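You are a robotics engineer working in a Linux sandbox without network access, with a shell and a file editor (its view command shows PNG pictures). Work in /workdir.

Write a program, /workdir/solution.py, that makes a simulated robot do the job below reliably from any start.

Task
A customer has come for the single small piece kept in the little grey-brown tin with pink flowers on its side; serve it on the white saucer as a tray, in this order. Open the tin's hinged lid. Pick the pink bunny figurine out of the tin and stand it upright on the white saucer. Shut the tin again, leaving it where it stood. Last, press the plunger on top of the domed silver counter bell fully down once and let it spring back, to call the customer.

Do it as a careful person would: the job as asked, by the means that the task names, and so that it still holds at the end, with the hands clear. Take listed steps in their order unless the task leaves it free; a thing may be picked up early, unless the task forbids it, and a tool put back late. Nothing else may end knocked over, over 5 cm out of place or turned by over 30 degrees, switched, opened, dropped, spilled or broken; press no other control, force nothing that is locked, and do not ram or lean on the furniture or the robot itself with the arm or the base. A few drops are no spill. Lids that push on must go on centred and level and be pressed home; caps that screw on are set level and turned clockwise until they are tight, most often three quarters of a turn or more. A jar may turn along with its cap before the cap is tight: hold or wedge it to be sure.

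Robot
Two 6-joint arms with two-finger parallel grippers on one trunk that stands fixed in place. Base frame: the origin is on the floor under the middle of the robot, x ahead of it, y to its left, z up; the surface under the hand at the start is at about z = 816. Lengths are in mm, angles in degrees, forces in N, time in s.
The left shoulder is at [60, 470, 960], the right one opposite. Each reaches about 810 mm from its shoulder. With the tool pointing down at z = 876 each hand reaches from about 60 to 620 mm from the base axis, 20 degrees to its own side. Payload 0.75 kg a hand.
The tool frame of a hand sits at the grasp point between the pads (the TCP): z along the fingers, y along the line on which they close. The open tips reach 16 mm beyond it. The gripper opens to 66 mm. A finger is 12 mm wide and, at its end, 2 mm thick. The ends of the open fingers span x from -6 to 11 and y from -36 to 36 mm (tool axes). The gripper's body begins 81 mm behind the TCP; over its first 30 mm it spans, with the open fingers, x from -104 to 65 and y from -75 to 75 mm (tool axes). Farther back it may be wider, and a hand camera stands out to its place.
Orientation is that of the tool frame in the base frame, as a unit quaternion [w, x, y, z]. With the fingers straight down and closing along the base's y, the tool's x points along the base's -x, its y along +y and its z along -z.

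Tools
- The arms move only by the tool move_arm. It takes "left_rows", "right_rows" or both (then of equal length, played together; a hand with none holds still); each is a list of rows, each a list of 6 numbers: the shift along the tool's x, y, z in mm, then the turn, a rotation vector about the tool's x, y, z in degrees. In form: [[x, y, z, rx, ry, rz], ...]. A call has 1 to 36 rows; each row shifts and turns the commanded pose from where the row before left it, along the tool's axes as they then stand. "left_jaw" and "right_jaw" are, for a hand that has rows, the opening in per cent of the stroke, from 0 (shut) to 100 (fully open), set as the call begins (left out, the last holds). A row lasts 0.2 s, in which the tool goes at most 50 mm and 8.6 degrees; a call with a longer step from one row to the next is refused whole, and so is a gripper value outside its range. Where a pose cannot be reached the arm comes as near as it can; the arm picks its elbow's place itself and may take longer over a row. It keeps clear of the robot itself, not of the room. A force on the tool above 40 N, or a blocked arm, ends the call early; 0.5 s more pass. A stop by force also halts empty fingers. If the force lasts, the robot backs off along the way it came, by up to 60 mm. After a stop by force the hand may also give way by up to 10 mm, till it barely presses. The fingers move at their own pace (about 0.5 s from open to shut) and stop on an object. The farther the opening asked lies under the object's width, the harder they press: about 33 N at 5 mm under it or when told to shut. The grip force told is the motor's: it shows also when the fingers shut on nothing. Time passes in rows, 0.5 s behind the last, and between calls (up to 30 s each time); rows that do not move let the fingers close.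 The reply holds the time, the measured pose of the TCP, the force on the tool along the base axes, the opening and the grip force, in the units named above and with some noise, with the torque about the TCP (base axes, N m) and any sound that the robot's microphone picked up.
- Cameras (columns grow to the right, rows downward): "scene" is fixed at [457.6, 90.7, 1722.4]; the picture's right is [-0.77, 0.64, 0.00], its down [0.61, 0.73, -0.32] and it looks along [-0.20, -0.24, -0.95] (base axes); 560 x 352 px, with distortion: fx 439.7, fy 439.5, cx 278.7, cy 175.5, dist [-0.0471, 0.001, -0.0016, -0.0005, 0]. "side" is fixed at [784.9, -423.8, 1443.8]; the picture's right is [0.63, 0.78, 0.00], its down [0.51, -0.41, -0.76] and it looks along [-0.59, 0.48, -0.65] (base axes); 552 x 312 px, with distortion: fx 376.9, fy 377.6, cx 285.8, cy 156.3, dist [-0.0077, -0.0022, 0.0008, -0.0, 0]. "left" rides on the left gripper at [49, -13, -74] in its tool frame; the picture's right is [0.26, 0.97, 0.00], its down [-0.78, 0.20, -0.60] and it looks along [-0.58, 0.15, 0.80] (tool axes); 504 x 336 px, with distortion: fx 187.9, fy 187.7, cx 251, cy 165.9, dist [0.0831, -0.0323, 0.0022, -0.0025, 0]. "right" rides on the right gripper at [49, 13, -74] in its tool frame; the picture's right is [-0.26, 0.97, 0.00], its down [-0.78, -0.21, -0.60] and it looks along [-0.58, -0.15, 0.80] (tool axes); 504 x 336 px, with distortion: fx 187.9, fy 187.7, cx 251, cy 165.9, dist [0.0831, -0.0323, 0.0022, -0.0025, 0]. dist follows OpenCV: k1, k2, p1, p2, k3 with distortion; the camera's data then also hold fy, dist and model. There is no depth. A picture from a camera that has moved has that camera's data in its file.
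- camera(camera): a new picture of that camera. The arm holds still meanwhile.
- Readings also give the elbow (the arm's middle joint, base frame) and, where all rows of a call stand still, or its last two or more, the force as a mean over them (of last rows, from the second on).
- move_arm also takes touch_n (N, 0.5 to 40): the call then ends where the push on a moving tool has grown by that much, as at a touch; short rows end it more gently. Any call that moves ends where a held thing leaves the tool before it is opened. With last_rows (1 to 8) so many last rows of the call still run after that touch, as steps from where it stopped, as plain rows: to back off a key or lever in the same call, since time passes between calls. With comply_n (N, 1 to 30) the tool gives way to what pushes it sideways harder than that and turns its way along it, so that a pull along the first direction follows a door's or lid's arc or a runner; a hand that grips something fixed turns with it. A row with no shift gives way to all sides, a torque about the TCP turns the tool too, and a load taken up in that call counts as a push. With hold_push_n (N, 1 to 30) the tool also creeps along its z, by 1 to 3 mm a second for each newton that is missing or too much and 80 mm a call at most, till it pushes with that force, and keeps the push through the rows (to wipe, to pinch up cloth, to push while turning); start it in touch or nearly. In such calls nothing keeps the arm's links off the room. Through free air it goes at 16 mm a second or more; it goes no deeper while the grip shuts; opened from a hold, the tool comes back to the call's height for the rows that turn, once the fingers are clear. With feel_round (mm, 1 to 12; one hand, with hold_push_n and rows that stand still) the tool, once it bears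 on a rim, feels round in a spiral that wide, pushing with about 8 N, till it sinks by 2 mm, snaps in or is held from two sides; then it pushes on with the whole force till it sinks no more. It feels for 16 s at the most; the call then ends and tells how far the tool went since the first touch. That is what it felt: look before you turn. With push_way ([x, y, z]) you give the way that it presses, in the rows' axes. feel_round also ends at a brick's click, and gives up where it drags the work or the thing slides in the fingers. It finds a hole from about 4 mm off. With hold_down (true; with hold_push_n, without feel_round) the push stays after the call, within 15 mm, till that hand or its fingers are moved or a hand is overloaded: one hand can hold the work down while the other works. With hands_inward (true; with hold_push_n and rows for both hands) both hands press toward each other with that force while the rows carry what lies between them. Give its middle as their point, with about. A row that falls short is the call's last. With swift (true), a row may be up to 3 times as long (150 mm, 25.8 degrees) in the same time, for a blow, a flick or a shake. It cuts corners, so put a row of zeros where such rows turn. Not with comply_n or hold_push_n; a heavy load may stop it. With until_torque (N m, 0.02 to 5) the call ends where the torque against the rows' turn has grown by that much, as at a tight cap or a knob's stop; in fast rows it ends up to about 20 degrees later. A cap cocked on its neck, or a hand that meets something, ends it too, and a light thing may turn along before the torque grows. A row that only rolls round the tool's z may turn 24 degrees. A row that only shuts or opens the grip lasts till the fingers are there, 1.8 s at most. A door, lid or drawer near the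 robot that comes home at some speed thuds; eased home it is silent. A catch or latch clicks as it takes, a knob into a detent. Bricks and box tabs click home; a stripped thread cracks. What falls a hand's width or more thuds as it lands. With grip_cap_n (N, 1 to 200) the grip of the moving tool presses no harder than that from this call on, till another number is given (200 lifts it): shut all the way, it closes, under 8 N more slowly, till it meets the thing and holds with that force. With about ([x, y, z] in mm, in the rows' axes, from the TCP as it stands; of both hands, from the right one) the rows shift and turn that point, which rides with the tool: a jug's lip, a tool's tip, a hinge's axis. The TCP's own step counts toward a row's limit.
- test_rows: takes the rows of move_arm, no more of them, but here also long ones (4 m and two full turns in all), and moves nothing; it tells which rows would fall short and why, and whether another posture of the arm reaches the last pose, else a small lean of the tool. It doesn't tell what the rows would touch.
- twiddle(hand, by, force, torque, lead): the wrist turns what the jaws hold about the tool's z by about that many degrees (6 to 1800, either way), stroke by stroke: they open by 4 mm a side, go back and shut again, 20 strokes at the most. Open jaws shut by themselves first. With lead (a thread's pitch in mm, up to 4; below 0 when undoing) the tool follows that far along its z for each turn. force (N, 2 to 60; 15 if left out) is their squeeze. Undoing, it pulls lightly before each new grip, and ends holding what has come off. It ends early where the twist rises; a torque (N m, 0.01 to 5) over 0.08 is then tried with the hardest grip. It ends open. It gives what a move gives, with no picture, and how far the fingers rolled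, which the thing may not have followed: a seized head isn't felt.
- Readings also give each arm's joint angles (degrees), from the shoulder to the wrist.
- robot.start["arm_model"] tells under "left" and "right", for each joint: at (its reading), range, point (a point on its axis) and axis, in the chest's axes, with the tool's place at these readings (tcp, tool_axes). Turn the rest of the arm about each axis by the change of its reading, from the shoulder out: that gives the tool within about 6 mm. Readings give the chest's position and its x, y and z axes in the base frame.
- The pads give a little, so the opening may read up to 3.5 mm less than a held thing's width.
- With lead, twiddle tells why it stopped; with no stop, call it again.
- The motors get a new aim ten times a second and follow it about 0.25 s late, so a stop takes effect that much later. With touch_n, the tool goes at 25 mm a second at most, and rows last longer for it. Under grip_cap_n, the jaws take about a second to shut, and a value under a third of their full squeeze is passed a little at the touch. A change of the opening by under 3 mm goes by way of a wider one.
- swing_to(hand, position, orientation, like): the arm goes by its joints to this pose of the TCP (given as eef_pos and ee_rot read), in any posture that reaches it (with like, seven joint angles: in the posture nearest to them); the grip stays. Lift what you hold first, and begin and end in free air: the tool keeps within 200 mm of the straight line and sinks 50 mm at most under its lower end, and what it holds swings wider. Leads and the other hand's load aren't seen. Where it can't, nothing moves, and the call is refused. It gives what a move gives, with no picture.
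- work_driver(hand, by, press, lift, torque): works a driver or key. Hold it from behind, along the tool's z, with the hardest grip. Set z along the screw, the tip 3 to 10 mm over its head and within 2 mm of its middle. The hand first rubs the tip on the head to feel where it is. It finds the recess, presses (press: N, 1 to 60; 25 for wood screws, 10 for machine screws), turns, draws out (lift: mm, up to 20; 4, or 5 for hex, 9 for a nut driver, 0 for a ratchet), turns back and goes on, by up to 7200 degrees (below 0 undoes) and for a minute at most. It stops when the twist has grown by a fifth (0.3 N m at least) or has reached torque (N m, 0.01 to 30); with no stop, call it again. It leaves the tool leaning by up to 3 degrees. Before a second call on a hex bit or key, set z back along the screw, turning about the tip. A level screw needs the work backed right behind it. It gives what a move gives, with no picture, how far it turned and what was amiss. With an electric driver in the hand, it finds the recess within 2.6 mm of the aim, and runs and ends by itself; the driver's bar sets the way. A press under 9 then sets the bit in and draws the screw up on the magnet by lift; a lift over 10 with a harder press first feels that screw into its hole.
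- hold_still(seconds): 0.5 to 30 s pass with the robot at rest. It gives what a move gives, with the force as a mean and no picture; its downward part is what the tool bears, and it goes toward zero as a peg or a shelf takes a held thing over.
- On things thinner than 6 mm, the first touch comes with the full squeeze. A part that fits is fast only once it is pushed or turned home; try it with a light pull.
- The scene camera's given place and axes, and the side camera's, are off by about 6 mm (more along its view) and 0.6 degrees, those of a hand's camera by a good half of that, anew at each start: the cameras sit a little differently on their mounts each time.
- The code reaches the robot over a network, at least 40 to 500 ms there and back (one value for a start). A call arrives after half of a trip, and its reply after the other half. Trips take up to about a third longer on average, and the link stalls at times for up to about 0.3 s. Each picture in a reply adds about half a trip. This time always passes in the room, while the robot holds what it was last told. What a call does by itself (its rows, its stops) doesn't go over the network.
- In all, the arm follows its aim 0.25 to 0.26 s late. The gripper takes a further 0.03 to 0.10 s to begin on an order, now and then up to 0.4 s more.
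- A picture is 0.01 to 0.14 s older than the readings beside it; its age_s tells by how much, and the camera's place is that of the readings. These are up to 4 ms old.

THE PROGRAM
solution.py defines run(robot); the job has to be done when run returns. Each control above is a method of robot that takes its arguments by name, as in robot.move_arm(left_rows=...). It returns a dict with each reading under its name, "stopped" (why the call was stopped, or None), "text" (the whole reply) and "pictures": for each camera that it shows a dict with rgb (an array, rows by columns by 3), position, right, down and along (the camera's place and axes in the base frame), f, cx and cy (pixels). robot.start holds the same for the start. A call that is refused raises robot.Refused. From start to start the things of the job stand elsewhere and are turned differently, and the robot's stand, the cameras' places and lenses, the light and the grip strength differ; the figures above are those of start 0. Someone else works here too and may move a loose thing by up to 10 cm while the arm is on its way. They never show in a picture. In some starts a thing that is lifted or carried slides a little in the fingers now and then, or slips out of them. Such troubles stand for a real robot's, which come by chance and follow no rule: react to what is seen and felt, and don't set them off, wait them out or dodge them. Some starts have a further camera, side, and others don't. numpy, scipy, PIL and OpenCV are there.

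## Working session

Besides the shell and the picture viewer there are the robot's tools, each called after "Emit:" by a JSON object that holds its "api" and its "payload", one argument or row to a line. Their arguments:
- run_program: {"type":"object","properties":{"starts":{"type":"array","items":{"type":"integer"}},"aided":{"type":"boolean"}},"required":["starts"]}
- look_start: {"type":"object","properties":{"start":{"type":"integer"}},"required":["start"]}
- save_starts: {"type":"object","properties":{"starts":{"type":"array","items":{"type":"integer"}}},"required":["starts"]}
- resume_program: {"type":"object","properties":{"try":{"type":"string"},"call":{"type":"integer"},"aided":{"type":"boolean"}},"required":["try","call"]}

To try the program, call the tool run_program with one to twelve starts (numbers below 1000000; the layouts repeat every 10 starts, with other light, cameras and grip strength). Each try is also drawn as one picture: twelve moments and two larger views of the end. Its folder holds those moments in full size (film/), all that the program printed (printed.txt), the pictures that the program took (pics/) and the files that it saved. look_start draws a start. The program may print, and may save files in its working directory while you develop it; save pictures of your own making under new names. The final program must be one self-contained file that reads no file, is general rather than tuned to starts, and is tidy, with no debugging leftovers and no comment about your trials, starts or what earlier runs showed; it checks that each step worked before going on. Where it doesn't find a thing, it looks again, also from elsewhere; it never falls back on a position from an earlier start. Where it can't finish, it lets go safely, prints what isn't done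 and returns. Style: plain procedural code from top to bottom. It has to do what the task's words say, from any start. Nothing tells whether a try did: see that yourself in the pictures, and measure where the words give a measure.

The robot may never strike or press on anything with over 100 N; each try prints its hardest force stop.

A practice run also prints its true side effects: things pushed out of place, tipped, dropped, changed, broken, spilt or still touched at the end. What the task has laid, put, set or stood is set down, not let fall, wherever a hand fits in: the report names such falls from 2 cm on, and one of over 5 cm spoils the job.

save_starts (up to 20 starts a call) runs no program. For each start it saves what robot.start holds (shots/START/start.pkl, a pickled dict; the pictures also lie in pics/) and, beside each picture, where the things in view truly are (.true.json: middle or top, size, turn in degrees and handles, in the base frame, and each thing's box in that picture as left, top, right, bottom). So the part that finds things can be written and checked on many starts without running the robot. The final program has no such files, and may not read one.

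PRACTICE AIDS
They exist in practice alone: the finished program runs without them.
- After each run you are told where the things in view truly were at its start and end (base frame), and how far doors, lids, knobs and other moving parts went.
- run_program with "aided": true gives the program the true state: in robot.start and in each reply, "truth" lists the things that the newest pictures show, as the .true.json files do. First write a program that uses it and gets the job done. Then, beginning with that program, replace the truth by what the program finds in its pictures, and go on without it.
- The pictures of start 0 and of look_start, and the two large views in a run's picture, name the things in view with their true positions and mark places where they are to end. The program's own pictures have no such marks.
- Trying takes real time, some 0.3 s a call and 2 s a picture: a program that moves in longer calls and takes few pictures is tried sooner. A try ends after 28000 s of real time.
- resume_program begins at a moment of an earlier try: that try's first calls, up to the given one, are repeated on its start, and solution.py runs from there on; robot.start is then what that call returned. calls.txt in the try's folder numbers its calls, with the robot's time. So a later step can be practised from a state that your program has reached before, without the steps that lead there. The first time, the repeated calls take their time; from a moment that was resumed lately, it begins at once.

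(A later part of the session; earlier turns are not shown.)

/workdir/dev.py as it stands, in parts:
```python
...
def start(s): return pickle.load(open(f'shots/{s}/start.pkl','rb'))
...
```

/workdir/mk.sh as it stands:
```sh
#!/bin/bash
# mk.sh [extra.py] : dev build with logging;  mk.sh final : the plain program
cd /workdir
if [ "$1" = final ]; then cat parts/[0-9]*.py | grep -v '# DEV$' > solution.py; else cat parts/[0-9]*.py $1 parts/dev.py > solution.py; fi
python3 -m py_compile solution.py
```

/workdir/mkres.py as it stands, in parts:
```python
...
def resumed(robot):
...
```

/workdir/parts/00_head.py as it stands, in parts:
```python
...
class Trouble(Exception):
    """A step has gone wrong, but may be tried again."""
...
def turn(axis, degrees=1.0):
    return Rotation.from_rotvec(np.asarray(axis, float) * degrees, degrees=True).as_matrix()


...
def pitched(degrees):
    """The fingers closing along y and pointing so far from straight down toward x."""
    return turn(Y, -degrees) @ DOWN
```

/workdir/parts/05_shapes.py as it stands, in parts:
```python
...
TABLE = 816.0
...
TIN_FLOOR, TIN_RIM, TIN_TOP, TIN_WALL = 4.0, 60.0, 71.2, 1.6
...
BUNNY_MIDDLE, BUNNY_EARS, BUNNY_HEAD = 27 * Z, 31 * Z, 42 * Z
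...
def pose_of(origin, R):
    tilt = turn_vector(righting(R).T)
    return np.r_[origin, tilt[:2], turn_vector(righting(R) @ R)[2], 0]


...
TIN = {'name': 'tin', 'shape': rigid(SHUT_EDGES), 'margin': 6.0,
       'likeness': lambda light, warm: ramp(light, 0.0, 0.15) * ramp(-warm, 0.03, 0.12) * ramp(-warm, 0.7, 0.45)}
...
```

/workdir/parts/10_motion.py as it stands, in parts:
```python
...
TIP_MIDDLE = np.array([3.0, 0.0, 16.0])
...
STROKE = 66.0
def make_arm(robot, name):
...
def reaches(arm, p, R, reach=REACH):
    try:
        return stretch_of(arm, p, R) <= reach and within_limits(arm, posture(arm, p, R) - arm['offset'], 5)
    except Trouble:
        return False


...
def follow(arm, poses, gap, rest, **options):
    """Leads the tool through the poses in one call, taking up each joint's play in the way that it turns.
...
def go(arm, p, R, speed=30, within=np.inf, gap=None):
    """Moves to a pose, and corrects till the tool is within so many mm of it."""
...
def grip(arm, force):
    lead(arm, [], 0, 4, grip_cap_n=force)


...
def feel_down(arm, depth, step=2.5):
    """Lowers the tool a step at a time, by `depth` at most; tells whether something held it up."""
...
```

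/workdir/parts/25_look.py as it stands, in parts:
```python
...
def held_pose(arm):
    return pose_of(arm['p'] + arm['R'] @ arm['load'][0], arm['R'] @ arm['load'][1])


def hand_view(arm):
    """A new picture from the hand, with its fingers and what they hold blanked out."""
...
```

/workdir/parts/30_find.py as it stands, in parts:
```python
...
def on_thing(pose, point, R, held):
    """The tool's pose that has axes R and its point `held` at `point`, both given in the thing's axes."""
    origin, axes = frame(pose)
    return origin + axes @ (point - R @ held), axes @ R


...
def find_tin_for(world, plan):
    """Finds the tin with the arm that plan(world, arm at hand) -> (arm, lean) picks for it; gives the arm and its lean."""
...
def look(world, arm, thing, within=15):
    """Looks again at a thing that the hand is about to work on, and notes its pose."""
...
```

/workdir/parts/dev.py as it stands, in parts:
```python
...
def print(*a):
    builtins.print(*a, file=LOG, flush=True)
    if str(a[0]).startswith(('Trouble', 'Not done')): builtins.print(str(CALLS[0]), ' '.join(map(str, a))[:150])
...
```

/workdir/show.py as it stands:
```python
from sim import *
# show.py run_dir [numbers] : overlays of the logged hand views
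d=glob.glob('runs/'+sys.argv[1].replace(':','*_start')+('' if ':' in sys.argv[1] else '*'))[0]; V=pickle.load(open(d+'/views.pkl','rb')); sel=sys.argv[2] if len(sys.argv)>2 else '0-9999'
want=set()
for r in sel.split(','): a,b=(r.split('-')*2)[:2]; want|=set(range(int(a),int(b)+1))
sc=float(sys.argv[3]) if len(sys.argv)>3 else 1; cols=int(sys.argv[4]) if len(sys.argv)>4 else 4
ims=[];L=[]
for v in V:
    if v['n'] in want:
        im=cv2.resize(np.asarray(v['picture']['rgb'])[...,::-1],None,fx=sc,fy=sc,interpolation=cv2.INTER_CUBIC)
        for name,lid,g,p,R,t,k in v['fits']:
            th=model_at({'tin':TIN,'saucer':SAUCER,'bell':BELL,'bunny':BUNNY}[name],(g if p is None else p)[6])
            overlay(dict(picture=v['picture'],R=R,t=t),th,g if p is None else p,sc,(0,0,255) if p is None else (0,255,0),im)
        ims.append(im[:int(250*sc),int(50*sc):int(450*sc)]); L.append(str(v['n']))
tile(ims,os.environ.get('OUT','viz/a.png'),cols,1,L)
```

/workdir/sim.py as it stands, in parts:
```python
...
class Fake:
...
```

View /workdir/viz/a.png

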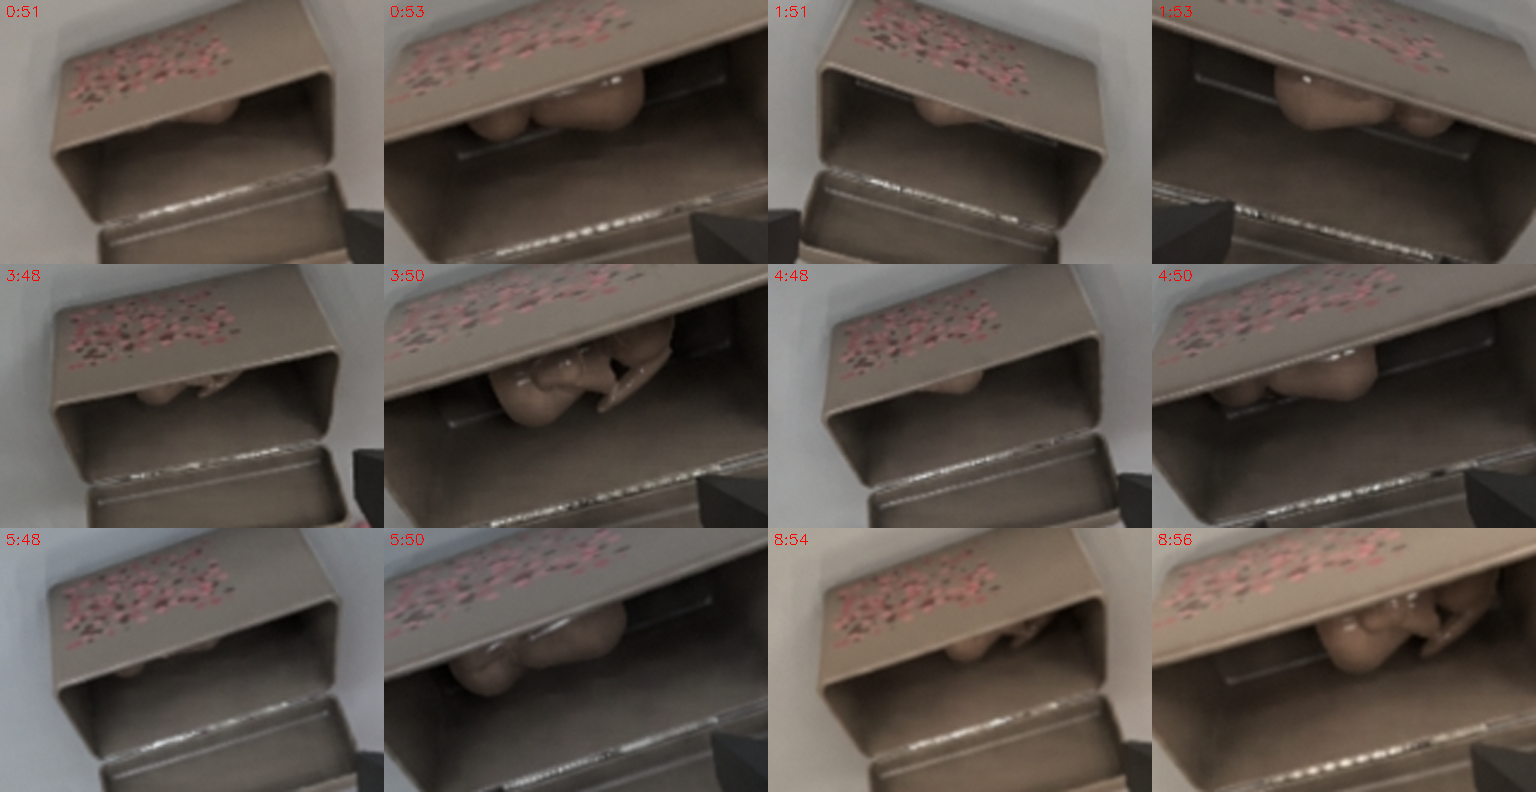

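```bash
cd /workdir && cat ex9.py rp.py sim.py ed.py | cut -c1-220; grep -n "" parts/50_bunny.py | sed -n '30,42p;176,220p'
```

```text
def run(robot):
    world = resumed(robot)
    world['rung'] = False
    print('done', persist(world, serve_bunny))
    attempt(world, park_both)
from sim import *
def views(run,start): return pickle.load(open(glob.glob(f'runs/{run}*_start{start}')[0]+'/views.pkl','rb'))
def revive(v):
    arm={k:(np.copy(x) if isinstance(x,np.ndarray) else x) for k,x in v['arm'].items()}
    view=make_view(v['picture']); view['free']=v['free']; view['R'],view['t']=hand_camera(arm,arm['offset']); return arm,view
from dev import *
import time,sys
np.set_printoptions(suppress=True, precision=2, linewidth=200)
import os
exec(''.join(open('parts/'+f).read() for f in sorted(os.listdir('parts')) if f[0].isdigit()))
NAMES={'tin':'floral tin','saucer':'saucer','bell':'counter bell'}
class Fake:
    def __init__(s,st): s.start=st
    def camera(s,camera): return {'pictures':{camera:s.pic}}
def overlay(view,thing,pose,s=2,col=(0,255,0),im=None):
    if im is None:
        im=np.asarray(view['picture']['rgb'])[...,::-1].copy(); im[~view['free']]=im[~view['free']]*0.7+30; im=cv2.resize(im,None,fx=s,fy=s,interpolation=cv2.INTER_CUBIC)
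    if pose is not None:
        e,b=thing['shape'](pose,view['t']); ok=showing(e[:,0],e,b,view['t'])
        for a in project(view,(e[ok,0]-view['t'])@view['R']): cv2.circle(im,tuple(((a+.5)*s).astype(int)),1,col,-1)
    return im
def sub(f,a,b,n=1):
    s=open('parts/'+f).read(); assert s.count(a)>=1,(f,a); open('parts/'+f,'w').write(s.replace(a,b) if n==0 else s.replace(a,b,n))
def between(f,a,b,new):
    s=open('parts/'+f).read(); i=s.index(a); j=s.index(b,i) if b else len(s); open('parts/'+f,'w').write(s[:i]+new+s[j:])
30:    return [pose for pose, _ in sorted((search(view, model, [p], radius, step) for p in poses), key=lambda r: -r[1])[:count]]
31:
32:
33:def bunny_in_tin(world, view):
34:    """The pose of the bunny if it stands in the tin."""
35:    tin, (a, b) = world['tin'], TIN_HALF - TIN_WALL - 1
36:    mouth = np.array([point_of(tin, [x, y, TIN_RIM]) for x in (-a, a) for y in (-b, b)])
37:    view = dict(view, free=view['free'] & (covered_by(view, pixels_of(view, mouth)) > 0))
38:    poses = [np.r_[point_of(tin, [2, y, TIN_FLOOR]), 0, 0, tin[5] + t, 0] for y in range(-30, 31, 6) for t in (-40, 0, 40)]
39:    pose, support = fit_bunny(view, BUNNY_IN_TIN, likeliest(view, BUNNY_IN_TIN, poses, 4, 2, 3), (3, 3, 1, 2, 2, 20))
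40:    print('   bunny in tin', np.round(pose, 1), 'support %.2f' % support)  # DEV
41:    return pose if support > 0.65 else None
42:
176:def tin_grasp(arm, tin, aside, height, roll):
177:    """The fingertips in or over the tin, clear of its front wall and of the open lid."""
178:    return on_thing(tin, np.array([6.5, aside, height]), turn(X, -roll * arm['side']) @ pitched(15), TIP_MIDDLE)
179:
180:
181:def plan_tin_grasp(world, at_hand):
182:    """The arm that is to reach into the tin, if possible one that also reaches the saucer, and its roll."""
183:    def poses(arm, roll):
184:        return [tin_grasp(arm, world['tin'], 0, 32, roll)]
185:
186:    for arm in world['arms']:
187:        for roll in range(14 if arm is at_hand else 12):
188:            if reaches_saucer(world, arm) and reaches(arm, *poses(arm, roll)[0]):
189:                return arm, roll
190:    return choose(world, 'into the tin', range(16), poses, at_hand)
191:
192:
193:def pick_from_tin(world, arm, roll):
194:    def above(height):
195:        return tin_grasp(arm, world['tin'], aside, height, np.interp(height, (32, top), (roll, top_roll)))
196:
197:    aside, top = seen_from(world['tin'], world['bunny'][:3])[1], 2 * TIN_RIM - 8
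198:    top_roll = next((more for more in range(roll, 35) if reaches(arm, *tin_grasp(arm, world['tin'], aside, top, more), EASY_REACH + 5)), 35)
199:    go(arm, *above(TIN_RIM + 28), gap=46)
200:    look(world, arm, TIN)
201:    bunny = bunny_in_tin(world, arm['view'])
202:    if bunny is None:
203:        raise Trouble('the bunny does not stand in the tin')
204:    in_tin = seen_from(world['tin'], bunny[:3])
205:    aside, room = in_tin[1], TIN_HALF[1] - TIN_WALL - abs(in_tin[1])
206:    gap = np.clip(2 * (room - 20), 41, 46)
207:    depth = np.clip((room - gap / 2 - 4) / np.tan(np.radians(26.5 + roll)) - gap / 2 * np.radians(roll), 18, 32)
208:    go(arm, *above(TIN_RIM + 8), 6, within=2, gap=gap)
209:    look(world, arm, TIN, 5)
210:    world['bunny'] = np.r_[point_of(world['tin'], in_tin), bunny[3:]]
211:    go(arm, *above(TIN_RIM - depth), 5, within=2.5)
212:    hand_view(arm)  # DEV
213:    take_hold(world, arm)
214:    hand_view(arm)  # DEV
215:    lead(arm, [above(height) for height in np.arange(TIN_RIM - depth + 1, 2 * TIN_RIM - depth + 24, 3.5)])
216:
217:
218:def finger_points(p, R, gap, backs):
219:    return np.vstack([finger_corners(gap, side, back) for side in (1, -1) for back in backs]) @ R.T + p
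220:
```

```bash
cd /workdir && cat > ex10.py <<'EOF'

def deep(arm, tin, aside, height, roll, pitch=8):
    return on_thing(tin, np.array([-2 + 0.55 * pitch, aside, height]), turn(X, -roll * arm['side']) @ pitched(pitch), TIP_MIDDLE)
def offs(world):
    T = world['robot'].T
    return np.array(T['pink bunny figurine']['centre']) - T['floral tin']['centre']
def tipz(arm): return (arm['p'] + arm['R'] @ TIP_MIDDLE)[2] - TABLE
def run(robot):
    world = resumed(robot)
    arm, roll = find_tin_for(world, plan_tin_grasp)
    print('roll', roll)
    for _ in range(3):
        go(arm, *deep(arm, world['tin'], 0, TIN_RIM + 28, roll), 10, gap=STROKE); look(world, arm, TIN)
        d = offs(world)[1]; print('OFF', offs(world))
        if abs(d) < 3: break
        go(arm, *deep(arm, world['tin'], d, TIN_RIM + 8, roll), 6, within=2, gap=3); look(world, arm, TIN, 5)
        go(arm, *deep(arm, world['tin'], d, 42, roll), 5, within=2)
        print('felt', feel_down(arm, 22), tipz(arm)); hand_view(arm)
        go(arm, arm['p'] - d * Y - 1 * Z, arm['R'], 3); print('dragged', tipz(arm)); hand_view(arm)
        go(arm, arm['p'] + 40 * Z, arm['R'], 8)
    go(arm, *deep(arm, world['tin'], 0, TIN_RIM + 8, roll), 6, within=1.5, gap=62); look(world, arm, TIN, 5)
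    go(arm, *deep(arm, world['tin'], 0, 32, roll), 5, within=1.5)
    print('felt', feel_down(arm, 20), tipz(arm)); hand_view(arm)
    grip(arm, 20); print('gap', arm['gap'], tipz(arm)); hand_view(arm)
    go(arm, arm['p'] + 20 * Z, arm['R'], 3); hand_view(arm)
    go(arm, arm['p'] + 50 * Z, arm['R'], 5); hand_view(arm)
EOF
python3 mkres.py 037 3 50 && ./mk.sh "res.py ex10.py" && sed -n 48,56p runs/037_start3/calls.txt
```

```text
48 142.4 s camera
49 145.4 s move_arm
50 145.7 s camera
51 147.8 s move_arm
52 148.7 s move_arm
53 150.3 s move_arm
54 151.3 s move_arm
55 156.3 s move_arm
56 163.0 s move_arm
```

Emit:
{"api": "resume_program", "payload": {
  "try": "037_start3",
  "call": 55,
  "aided": true
}}

```text
start 3: the program crashed; ended at 175 s after 9 calls; force stops 0; side effects: pink bunny tipped; pink bunny was dropped, not set down; pink bunny figurine was let fall 10 cm into its place; picture: runs/038_start3/film.png
truly, at the start (base frame, mm): floral tin lid middle [420.0, 0.0, 884.0], turned to -0.0 degrees (shut 0.0, open 100.0); saucer middle [367.0, -286.0, 826.0], turned 123.0 degrees; bell plunger middle [380.0, 170.0, 873.0], slid to -0.0 (shut 0.0, open 6.0); floral tin middle [419.0, 0.0, 846.0], turned -90.0 degrees; rubber price stamp middle [540.0, -140.0, 855.0], turned -90.0 degrees; counter bell middle [380.0, 170.0, 839.0], turned -90.0 degrees; pad of price tickets middle [555.0, -250.0, 821.0], turned -90.0 degrees; dip dish middle [580.0, -20.0, 831.0], turned -90.0 degrees; ink pad middle [544.0, -395.0, 823.0], turned -90.0 degrees; tag drawer middle [397.0, 92.0, 706.0], slid to 0.0 (shut 0.0, open 340.0); ball of wrapping paper middle [680.0, -134.0, 830.0]; piggy bank middle [618.0, 154.0, 874.0], turned -70.0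 degrees; coin middle [672.0, -35.0, 817.0], turned 50.0 degrees; ink pad lid middle [616.0, -395.0, 819.0], turned to 180.0 degrees (shut 0.0, open 180.0)
truly, at the end (base frame, mm): floral tin lid middle [451.0, 2.0, 894.0], turned to 100.0 degrees (shut 0.0, open 100.0); pink bunny figurine middle [421.0, 17.0, 834.0], turned 4.0 degrees; saucer middle [367.0, -286.0, 826.0], turned 123.0 degrees; bell plunger middle [380.0, 170.0, 873.0], slid to -0.0 (shut 0.0, open 6.0); floral tin middle [420.0, 4.0, 846.0], turned -95.0 degrees; dip dish middle [580.0, -20.0, 831.0], turned -90.0 degrees; counter bell middle [380.0, 170.0, 839.0], turned -90.0 degrees; rubber price stamp middle [540.0, -140.0, 855.0], turned -90.0 degrees; tag drawer middle [397.0, 92.0, 706.0], slid to 0.0 (shut 0.0, open 340.0); piggy bank middle [618.0, 154.0, 874.0], turned -70.0 degrees; coin middle [672.0, -35.0, 817.0], turned 50.0 degrees; coin middle [685.0, 30.0, 817.0], turned -90.0 degrees; coin middle [700.0, -5.0, 817.0], turned -20.0 degrees; pad of price tickets middle [555.0, -250.0, 821.0], turned -90.0 degrees; ball of wrapping paper middle [680.0, -134.0, 830.0]; ink pad middle [544.0, -395.0, 823.0], turned -90.0 degrees
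truly, parts that move: floral tin lid turns from 0 (shut) to 100 (open) degrees: -0 at the start, -0 to 100 on the way, 100 at the end; bell plunger slides from 0 (shut) to 6 (open) mm: -0 at the start, -0 to -0 on the way, -0 at the end; tag drawer slides from 0 (shut) to 340 (open) mm: 0 at the start, 0 to 0 on the way, 0 at the end; ink pad lid turns from 0 (shut) to 180 (open) degrees: 180 at the start, 180 to 180 on the way, 180 at the end; cloth drawer slides from 0 (shut) to 340 (open) mm: 0 at the start, 0 to 0 on the way, 0 at the end; cash box catch turns from 0 (shut) to 90 (open) degrees: 0 at the start, 0 to 0 on the way, 0 at the end; cash box lid turns from 0 (shut) to 100 (open) degrees: -0 at the start, -0 to -0 on the way, -0 at the end
Traceback (most recent call last):
  File "solution.py", line 1500, in run
    try: _run(Logged(robot))
         ~~~~^^^^^^^^^^^^^^^
  File "solution.py", line 1445, in run
    go(arm, *deep(arm, world['tin'], d, TIN_RIM + 8, roll), 6, within=2, gap=3); look(world, arm, TIN, 5)
    ~~^^^^^^^^^^^^^^^^^^^^^^^^^^^^^^^^^^^^^^^^^^^^^^^^^^^^^^^^^^^^^^^^^^^^^^^^^
  File "solution.py", line 385, in go
    lead(arm, line(arm, p, R, speed), gap)
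              ~~~~^^^^^^^^^^^^^^^^^^
  File "solution.py", line 370, in line
    now, goal, shoulder = arm['q'] + arm['offset'], posture(arm, p, R), arm['points'][1]
                                                    ~~~~~~~^^^^^^^^^^^
  File "solution.py", line 267, in posture
    q = inverse(arm, first + share * (p + R @ WRIST - first) - turned @ WRIST, turned, q)
  File "solution.py", line 259, in inverse
    raise Trouble(f"the {arm['name']} arm does not reach {np.round(p)}")
<run_path>.Trouble: the right arm does not reach [429.  14. 900.]
```

```bash
cd /workdir && grep -v miss runs/038_start3/log.txt | cut -c1-200 | tail -12; cat > z10.py <<'EOF'
from sim import *
st=start(0); arms=[make_arm(Fake(st),n) for n in ('left','right')]
def deep(arm, tin, aside, height, roll, pitch=8):
    return on_thing(tin, np.array([-2 + 0.55 * pitch, aside, height]), turn(X, -roll * arm['side']) @ pitched(pitch), TIP_MIDDLE)
for xy in ((419,-50),(419,0),(419,50),(469,0),(469,50),(519,50)):
    tin=np.r_[xy,TABLE,0,0,0,0]
    for arm in arms:
        print(xy,arm['name'],[[next((r for r in range(0,45) if reaches(arm,*deep(arm,tin,0,h,r,p))),None) for h in (22,68,100)] for p in (6,10,15)])
EOF
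python3 z10.py
```

```text
2 PIC right lid 100.0 tin 420,4,846/-95.0/0 bunny 421,17,834/4.0/95 saucer 367,-286,826 bell 380,170,839 -0.0
3 PIC scene lid 100.0 tin 420,4,846/-95.0/0 bunny 421,17,834/4.0/95 saucer 367,-286,826 bell 380,170,839 -0.0
4 r t162 29 [ 261.7 -480.6 1061.6] F [ 3.  2. -8.] gap 65.8 0.1  
5 PIC scene lid 100.0 tin 420,4,846/-95.0/0 bunny 421,17,834/4.0/95 saucer 367,-286,826 bell 380,170,839 -0.0
6 r t169 28 [382.2  -9.5 963.5] F [-11. -23.  -4.] gap 65.8 0.1  
7 PIC right lid 100.0 tin 420,4,846/-95.0/0 bunny 421,17,834/4.0/95 saucer 367,-286,826 bell 380,170,839 -0.0
   seen tin [425.2   0.4 816.1   0.   -0.   -5.5  96.1] support 0.99 offset [ 0.6  0.   0.7 -1.5 -2.2  0.9]
roll 1
8 r t174 18 [425.9  -3.5 923.8] F [-18. -22.  -5.] gap 65.8 0.1  
9 PIC right lid 100.0 tin 420,4,846/-95.0/0 bunny 421,17,834/4.0/95 saucer 367,-286,826 bell 380,170,839 -0.0
   seen tin [424.2   1.6 815.9  -0.    0.1  -5.5  98.8] support 0.99 offset [ 0.6 -0.1  0.8 -1.5 -2.3  0.9]
OFF [  1.  13. -12.]
(419, -50) left [[16, 19, 22], [14, 17, 19], [11, 14, 16]]
(419, -50) right [[0, 0, 0], [0, 0, 0], [0, 0, 0]]
(419, 0) left [[3, 6, 9], [1, 4, 6], [0, 0, 3]]
(419, 0) right [[3, 6, 9], [1, 4, 6], [0, 0, 3]]
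(419, 50) left [[0, 0, 0], [0, 0, 0], [0, 0, 0]]
(419, 50) right [[16, 19, 22], [14, 17, 19], [11, 14, 16]]
(469, 0) left [[14, 17, 20], [11, 14, 17], [7, 10, 13]]
(469, 0) right [[14, 17, 20], [11, 14, 17], [7, 10, 13]]
(469, 50) left [[1, 4, 8], [0, 1, 4], [0, 0, 0]]
(469, 50) right [[27, 30, 33], [24, 27, 30], [21, 24, 26]]
(519, 50) left [[15, 18, 22], [11, 14, 18], [6, 10, 13]]
(519, 50) right [[43, None, None], [38, 41, 43], [34, 36, 39]]
```

```bash
cd /workdir && python3 mkres.py 037 0 53 && ./mk.sh "res.py ex10.py" && echo ok
```

```text
ok
```

Emit:
{"api": "resume_program", "payload": {
  "try": "037_start0",
  "call": 59,
  "aided": true
}}

```text
start 0: the program ran to its end; ended at 266 s after 68 calls; force stops 0; side effects: pink bunny tipped; pink bunny is still touched; pink bunny was dropped, not set down; pink bunny figurine was let fall 6 cm into its place; picture: runs/039_start0/film.png
truly, at the start (base frame, mm): floral tin lid middle [420.0, -50.0, 884.0], turned to -0.0 degrees (shut 0.0, open 100.0); saucer middle [326.0, -228.0, 826.0], turned 171.0 degrees; bell plunger middle [380.0, 120.0, 873.0], slid to -0.0 (shut 0.0, open 6.0); counter bell middle [380.0, 120.0, 839.0], turned -90.0 degrees; floral tin middle [419.0, -50.0, 846.0], turned -90.0 degrees; rubber price stamp middle [540.0, -190.0, 855.0], turned -90.0 degrees; pad of price tickets middle [555.0, -300.0, 821.0], turned -90.0 degrees; ink pad middle [544.0, -445.0, 823.0], turned -90.0 degrees; tag drawer middle [397.0, 42.0, 706.0], slid to 0.0 (shut 0.0, open 340.0); piggy bank middle [618.0, 104.0, 874.0], turned -70.0 degrees; dip dish middle [580.0, -70.0, 831.0], turned -90.0 degrees; ball of wrapping paper middle [680.0, -184.0, 830.0];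 ink pad lid middle [616.0, -445.0, 819.0], turned to 180.0 degrees (shut 0.0, open 180.0)
truly, at the end (base frame, mm): floral tin lid middle [454.0, -48.0, 894.0], turned to 99.3 degrees (shut 0.0, open 100.0); pink bunny figurine middle [421.0, -52.0, 892.0], turned -2.0 degrees; saucer middle [326.0, -228.0, 826.0], turned 171.0 degrees; bell plunger middle [380.0, 120.0, 873.0], slid to -0.0 (shut 0.0, open 6.0); floral tin middle [423.0, -48.0, 846.0], turned -89.0 degrees; dip dish middle [580.0, -70.0, 831.0], turned -90.0 degrees; rubber price stamp middle [540.0, -190.0, 855.0], turned -90.0 degrees; counter bell middle [380.0, 120.0, 839.0], turned -90.0 degrees; tag drawer middle [397.0, 42.0, 706.0], slid to 0.0 (shut 0.0, open 340.0); piggy bank middle [618.0, 104.0, 874.0], turned -70.0 degrees; coin middle [672.0, -85.0, 817.0], turned 50.0 degrees; coin middle [685.0, -20.0, 817.0], turned -90.0 degrees; coin middle [700.0, -55.0, 817.0], turned -20.0 degrees; pad of price tickets middle [555.0, -300.0, 821.0], turned -90.0 degrees; ball of wrapping paper middle [680.0, -184.0, 830.0]; ink pad middle [544.0, -445.0, 823.0], turned -90.0 degrees
truly, parts that move: floral tin lid turns from 0 (shut) to 100 (open) degrees: -0 at the start, -0 to 99.3 on the way, 99.3 at the end; bell plunger slides from 0 (shut) to 6 (open) mm: -0 at the start, -0 to -0 on the way, -0 at the end; tag drawer slides from 0 (shut) to 340 (open) mm: 0 at the start, 0 to 0 on the way, 0 at the end; ink pad lid turns from 0 (shut) to 180 (open) degrees: 180 at the start, 180 to 180 on the way, 180 at the end; cloth drawer slides from 0 (shut) to 340 (open) mm: 0 at the start, 0 to 0 on the way, 0 at the end; kitchen scale tare button slides from 0 (shut) to 2 (open) mm: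 -0 at the start, -0 to -0 on the way, -0 at the end
```

```bash
cd /workdir && grep -v "miss\|seen" runs/039_start0/log.txt | sed 's/ saucer.*//' | cut -c1-150 | tail -75; python3 show.py 039:0 0-99 1 4
```

```text
6 PIC right lid 98.1 tin 419,-55,846/-89.0/0 bunny 416,-62,832/-11.0/86
roll 0
7 r t168 16 [422.7 -55.  917.3] F [-14. -17.  -4.] gap 65.6 0.0  
8 PIC right lid 98.1 tin 419,-55,846/-89.0/0 bunny 416,-62,832/-11.0/86
OFF [ -3.  -7. -14.]
9 r t171 8 [423.1 -62.1 899.2] F [15. 21.  0.] gap 3.8 0.1  
10 PIC right lid 98.1 tin 419,-55,846/-89.0/0 bunny 416,-62,832/-11.0/86
11 r t175 10 [421.4 -61.8 873.9] F [ 0. -0.  5.] gap 3.8 0.0  
12 r t177 3 [420.9 -61.8 870.2] F [-2. -4.  4.] gap 3.8 0.0  
13 r t178 3 [421.1 -60.2 867.9] F [2. 2. 6.] gap 3.8 0.0  
14 r t180 3 [420.6 -61.3 864.7] F [0. 2. 8.] gap 3.7 0.0  
15 r t181 3 [421.1 -60.9 864.7] F [ 3.  8. 11.] gap 3.7 0.1  
felt True 33.35486767016471
16 PIC right lid 98.2 tin 419,-55,846/-89.0/0 bunny 417,-61,832/-11.0/87
17 r t184 5 [423.9 -55.6 864.7] F [-12. -19.   4.] gap 3.8 0.0  
dragged 33.3917886977373
18 PIC right lid 98.2 tin 421,-52,846/-89.0/0 bunny 420,-56,832/-11.0/86
19 r t187 9 [421.6 -54.7 898.4] F [ 1. -0. -8.] gap 3.8 0.1  
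20 r t189 5 [420.3 -54.8 919.6] F [-0. -0. -8.] gap 65.7 0.1  
21 PIC right lid 98.2 tin 421,-52,846/-89.0/0 bunny 420,-56,832/-11.0/86
OFF [ -1.  -4. -14.]
22 r t192 7 [423.7 -56.7 899.1] F [3. 4. 5.] gap 3.6 0.0  
23 PIC right lid 98.2 tin 421,-52,846/-89.0/0 bunny 420,-56,832/-11.0/86
24 r t196 10 [424.8 -56.  875.4] F [3. 2. 5.] gap 3.6 0.0  
25 r t198 3 [422.7 -57.5 869.3] F [ -9. -12.   1.] gap 3.6 0.0  
26 r t199 3 [422.6 -55.2 872.3] F [ 2.  3. -6.] gap 3.6 0.1  
27 r t201 3 [422.8 -54.8 872.7] F [-2. -2.  4.] gap 3.6 0.0  
28 r t202 3 [423.4 -54.4 871.2] F [2. 3. 6.] gap 3.6 0.1  
29 r t204 3 [423.  -56.4 868.2] F [1. 1. 5.] gap 3.6 0.0  
30 r t205 3 [422.5 -55.2 865.5] F [-3. -5.  4.] gap 3.6 0.0  
31 r t207 3 [423.1 -55.3 865.2] F [-1. -2.  6.] gap 3.4 0.1  
32 r t208 3 [423.5 -54.7 864.8] F [ 7.  9. 14.] gap 4.2 1.4  
felt True 33.40846910296693
33 PIC right lid 98.3 tin 421,-52,846/-89.0/0 bunny 421,-56,832/-10.0/87
34 r t210 4 [425.3 -52.6 865.1] F [-13. -17.   3.] gap 3.6 0.9  
dragged 33.72085796089243
35 PIC right lid 98.4 tin 422,-50,846/-89.0/0 bunny 422,-54,832/-10.0/86
36 r t214 9 [424.4 -52.6 900. ] F [ 3.  4. -6.] gap 3.5 0.0  
37 r t216 5 [422.  -51.5 918.5] F [ 1. -0. -8.] gap 65.9 0.1  
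38 PIC right lid 98.5 tin 422,-50,846/-89.0/0 bunny 422,-54,832/-10.0/86
OFF [  0.  -4. -14.]
39 r t219 7 [424.6 -55.9 900.8] F [2. 3. 6.] gap 2.3 0.0  
40 r t220 3 [426.  -53.3 900. ] F [-14. -17.  -2.] gap 2.3 0.1  
41 PIC right lid 98.5 tin 422,-50,846/-89.0/0 bunny 422,-54,832/-10.0/86
42 r t224 10 [424.5 -54.1 874. ] F [1. 3. 6.] gap 2.3 0.1  
43 r t226 3 [424.  -54.2 870. ] F [3. 3. 5.] gap 2.3 0.0  
44 r t227 3 [424.4 -53.7 867.5] F [-6. -7.  2.] gap 2.3 0.1  
45 r t229 3 [424.1 -54.2 865.6] F [2. 3. 5.] gap 2.3 0.0  
46 r t230 3 [424.4 -53.2 864.9] F [ 1. -0. 10.] gap 2.5 0.3  
felt True 33.38808871679328
47 PIC right lid 98.5 tin 423,-50,846/-89.0/0 bunny 422,-53,832/-10.0/87
48 r t232 4 [425.4 -49.2 865.2] F [-12. -18.   1.] gap 2.5 0.7  
dragged 33.70434128813747
49 PIC right lid 98.6 tin 424,-47,846/-89.0/0 bunny 423,-49,832/-10.0/86
50 r t236 9 [424.6 -49.4 901.4] F [ 6.  5. -6.] gap 2.2 0.0  
51 r t237 3 [422.7 -49.8 899.1] F [2. 4. 5.] gap 61.5 0.1  
52 r t239 3 [424.2 -49.9 899.7] F [-12. -14.  -1.] gap 61.5 0.1  
53 PIC right lid 98.6 tin 424,-47,846/-89.0/0 bunny 423,-49,832/-10.0/86
54 r t243 13 [427.1 -48.3 863.8] F [1. 1. 5.] gap 61.5 0.2  
55 r t245 3 [427.3 -48.  862.5] F [2. 4. 6.] gap 61.5 0.1  
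56 r t246 3 [427.7 -47.8 860.2] F [2. 3. 5.] gap 61.5 0.0  
57 r t248 3 [427.  -47.8 857.3] F [-0. -1.  5.] gap 61.5 0.1  
58 r t249 3 [426.5 -48.1 855.6] F [5. 6. 6.] gap 61.2 0.1  
59 r t251 3 [426.4 -48.1 855.2] F [-5. -5.  6.] gap 61.2 0.0  
60 r t252 3 [428.6 -46.5 854.7] F [-2. -2.  8.] gap 60.3 0.0  
61 r t254 3 [427.5 -47.4 854.5] F [ 3.  3. 10.] gap 60.4 0.0  
felt True 23.164739012899872
62 PIC right lid 98.8 tin 424,-48,846/-89.0/0 bunny 424,-49,832/-11.0/86
63 r t256 4 [427.5 -48.2 852.2] F [10. 11. 12.] gap 53.7 19.1  
gap 53.7 20.882548068058327
64 PIC right lid 99.2 tin 423,-48,846/-89.0/0 bunny 423,-48,832/-6.0/90
65 r t260 12 [426.3 -50.4 863.3] F [-1. -2. -8.] gap 52.1 19.3  
66 PIC right lid 99.3 tin 423,-48,846/-89.0/0 bunny 422,-51,842/-2.0/92
67 r t265 17 [425.8 -51.1 913.7] F [-2. -2. -8.] gap 52.1 19.5  
68 PIC right lid 99.3 tin 423,-48,846/-89.0/0 bunny 421,-52,892/-2.0/92
```

View /workdir/viz/a.png

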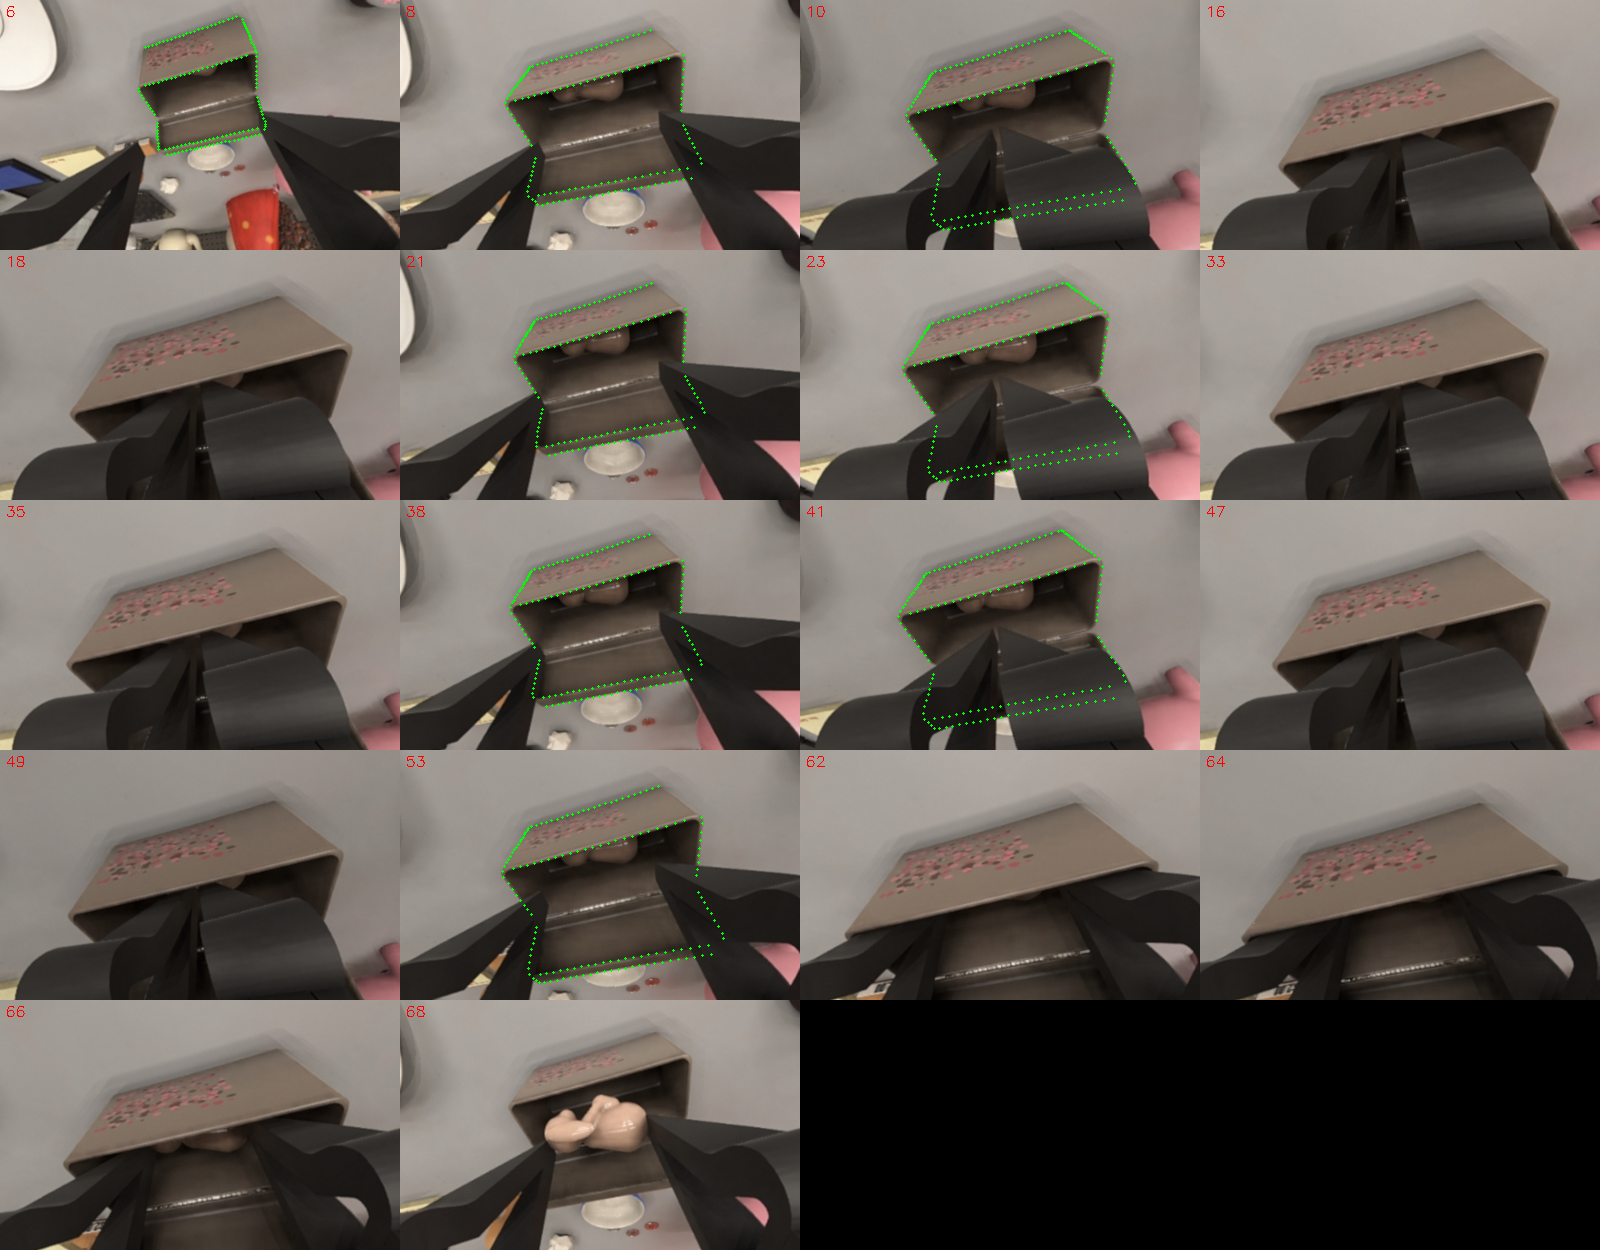

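```bash
cd /workdir && cat > drop3.py <<'EOF'

_pick_from_tin = pick_from_tin
DROPPED = []
def pick_from_tin(world, arm, roll):
    _pick_from_tin(world, arm, roll)
    if DROPPED: return
    DROPPED.append(1)
    rng = np.random.default_rng(int(np.asarray(arm['robot'].start['pictures']['scene']['rgb']).sum()))
    go(arm, arm['p'] - rng.uniform(0, 18) * Z, arm['R'], 10)
    print('DROP', held_pose(arm))
    follow(arm, [], 50, 3, grip_cap_n=200); arm['load'] = None
    world['bunny'] = pose_of(arm['p'] - BUNNY_MIDDLE, np.eye(3))
    raise Trouble('dropped on purpose')
_bunny_places = bunny_places
def bunny_places(world):
    for n, place in enumerate(_bunny_places(world)):
        if n < 2: yield place
EOF
./mk.sh drop3.py && echo ok
```

```text
ok
```

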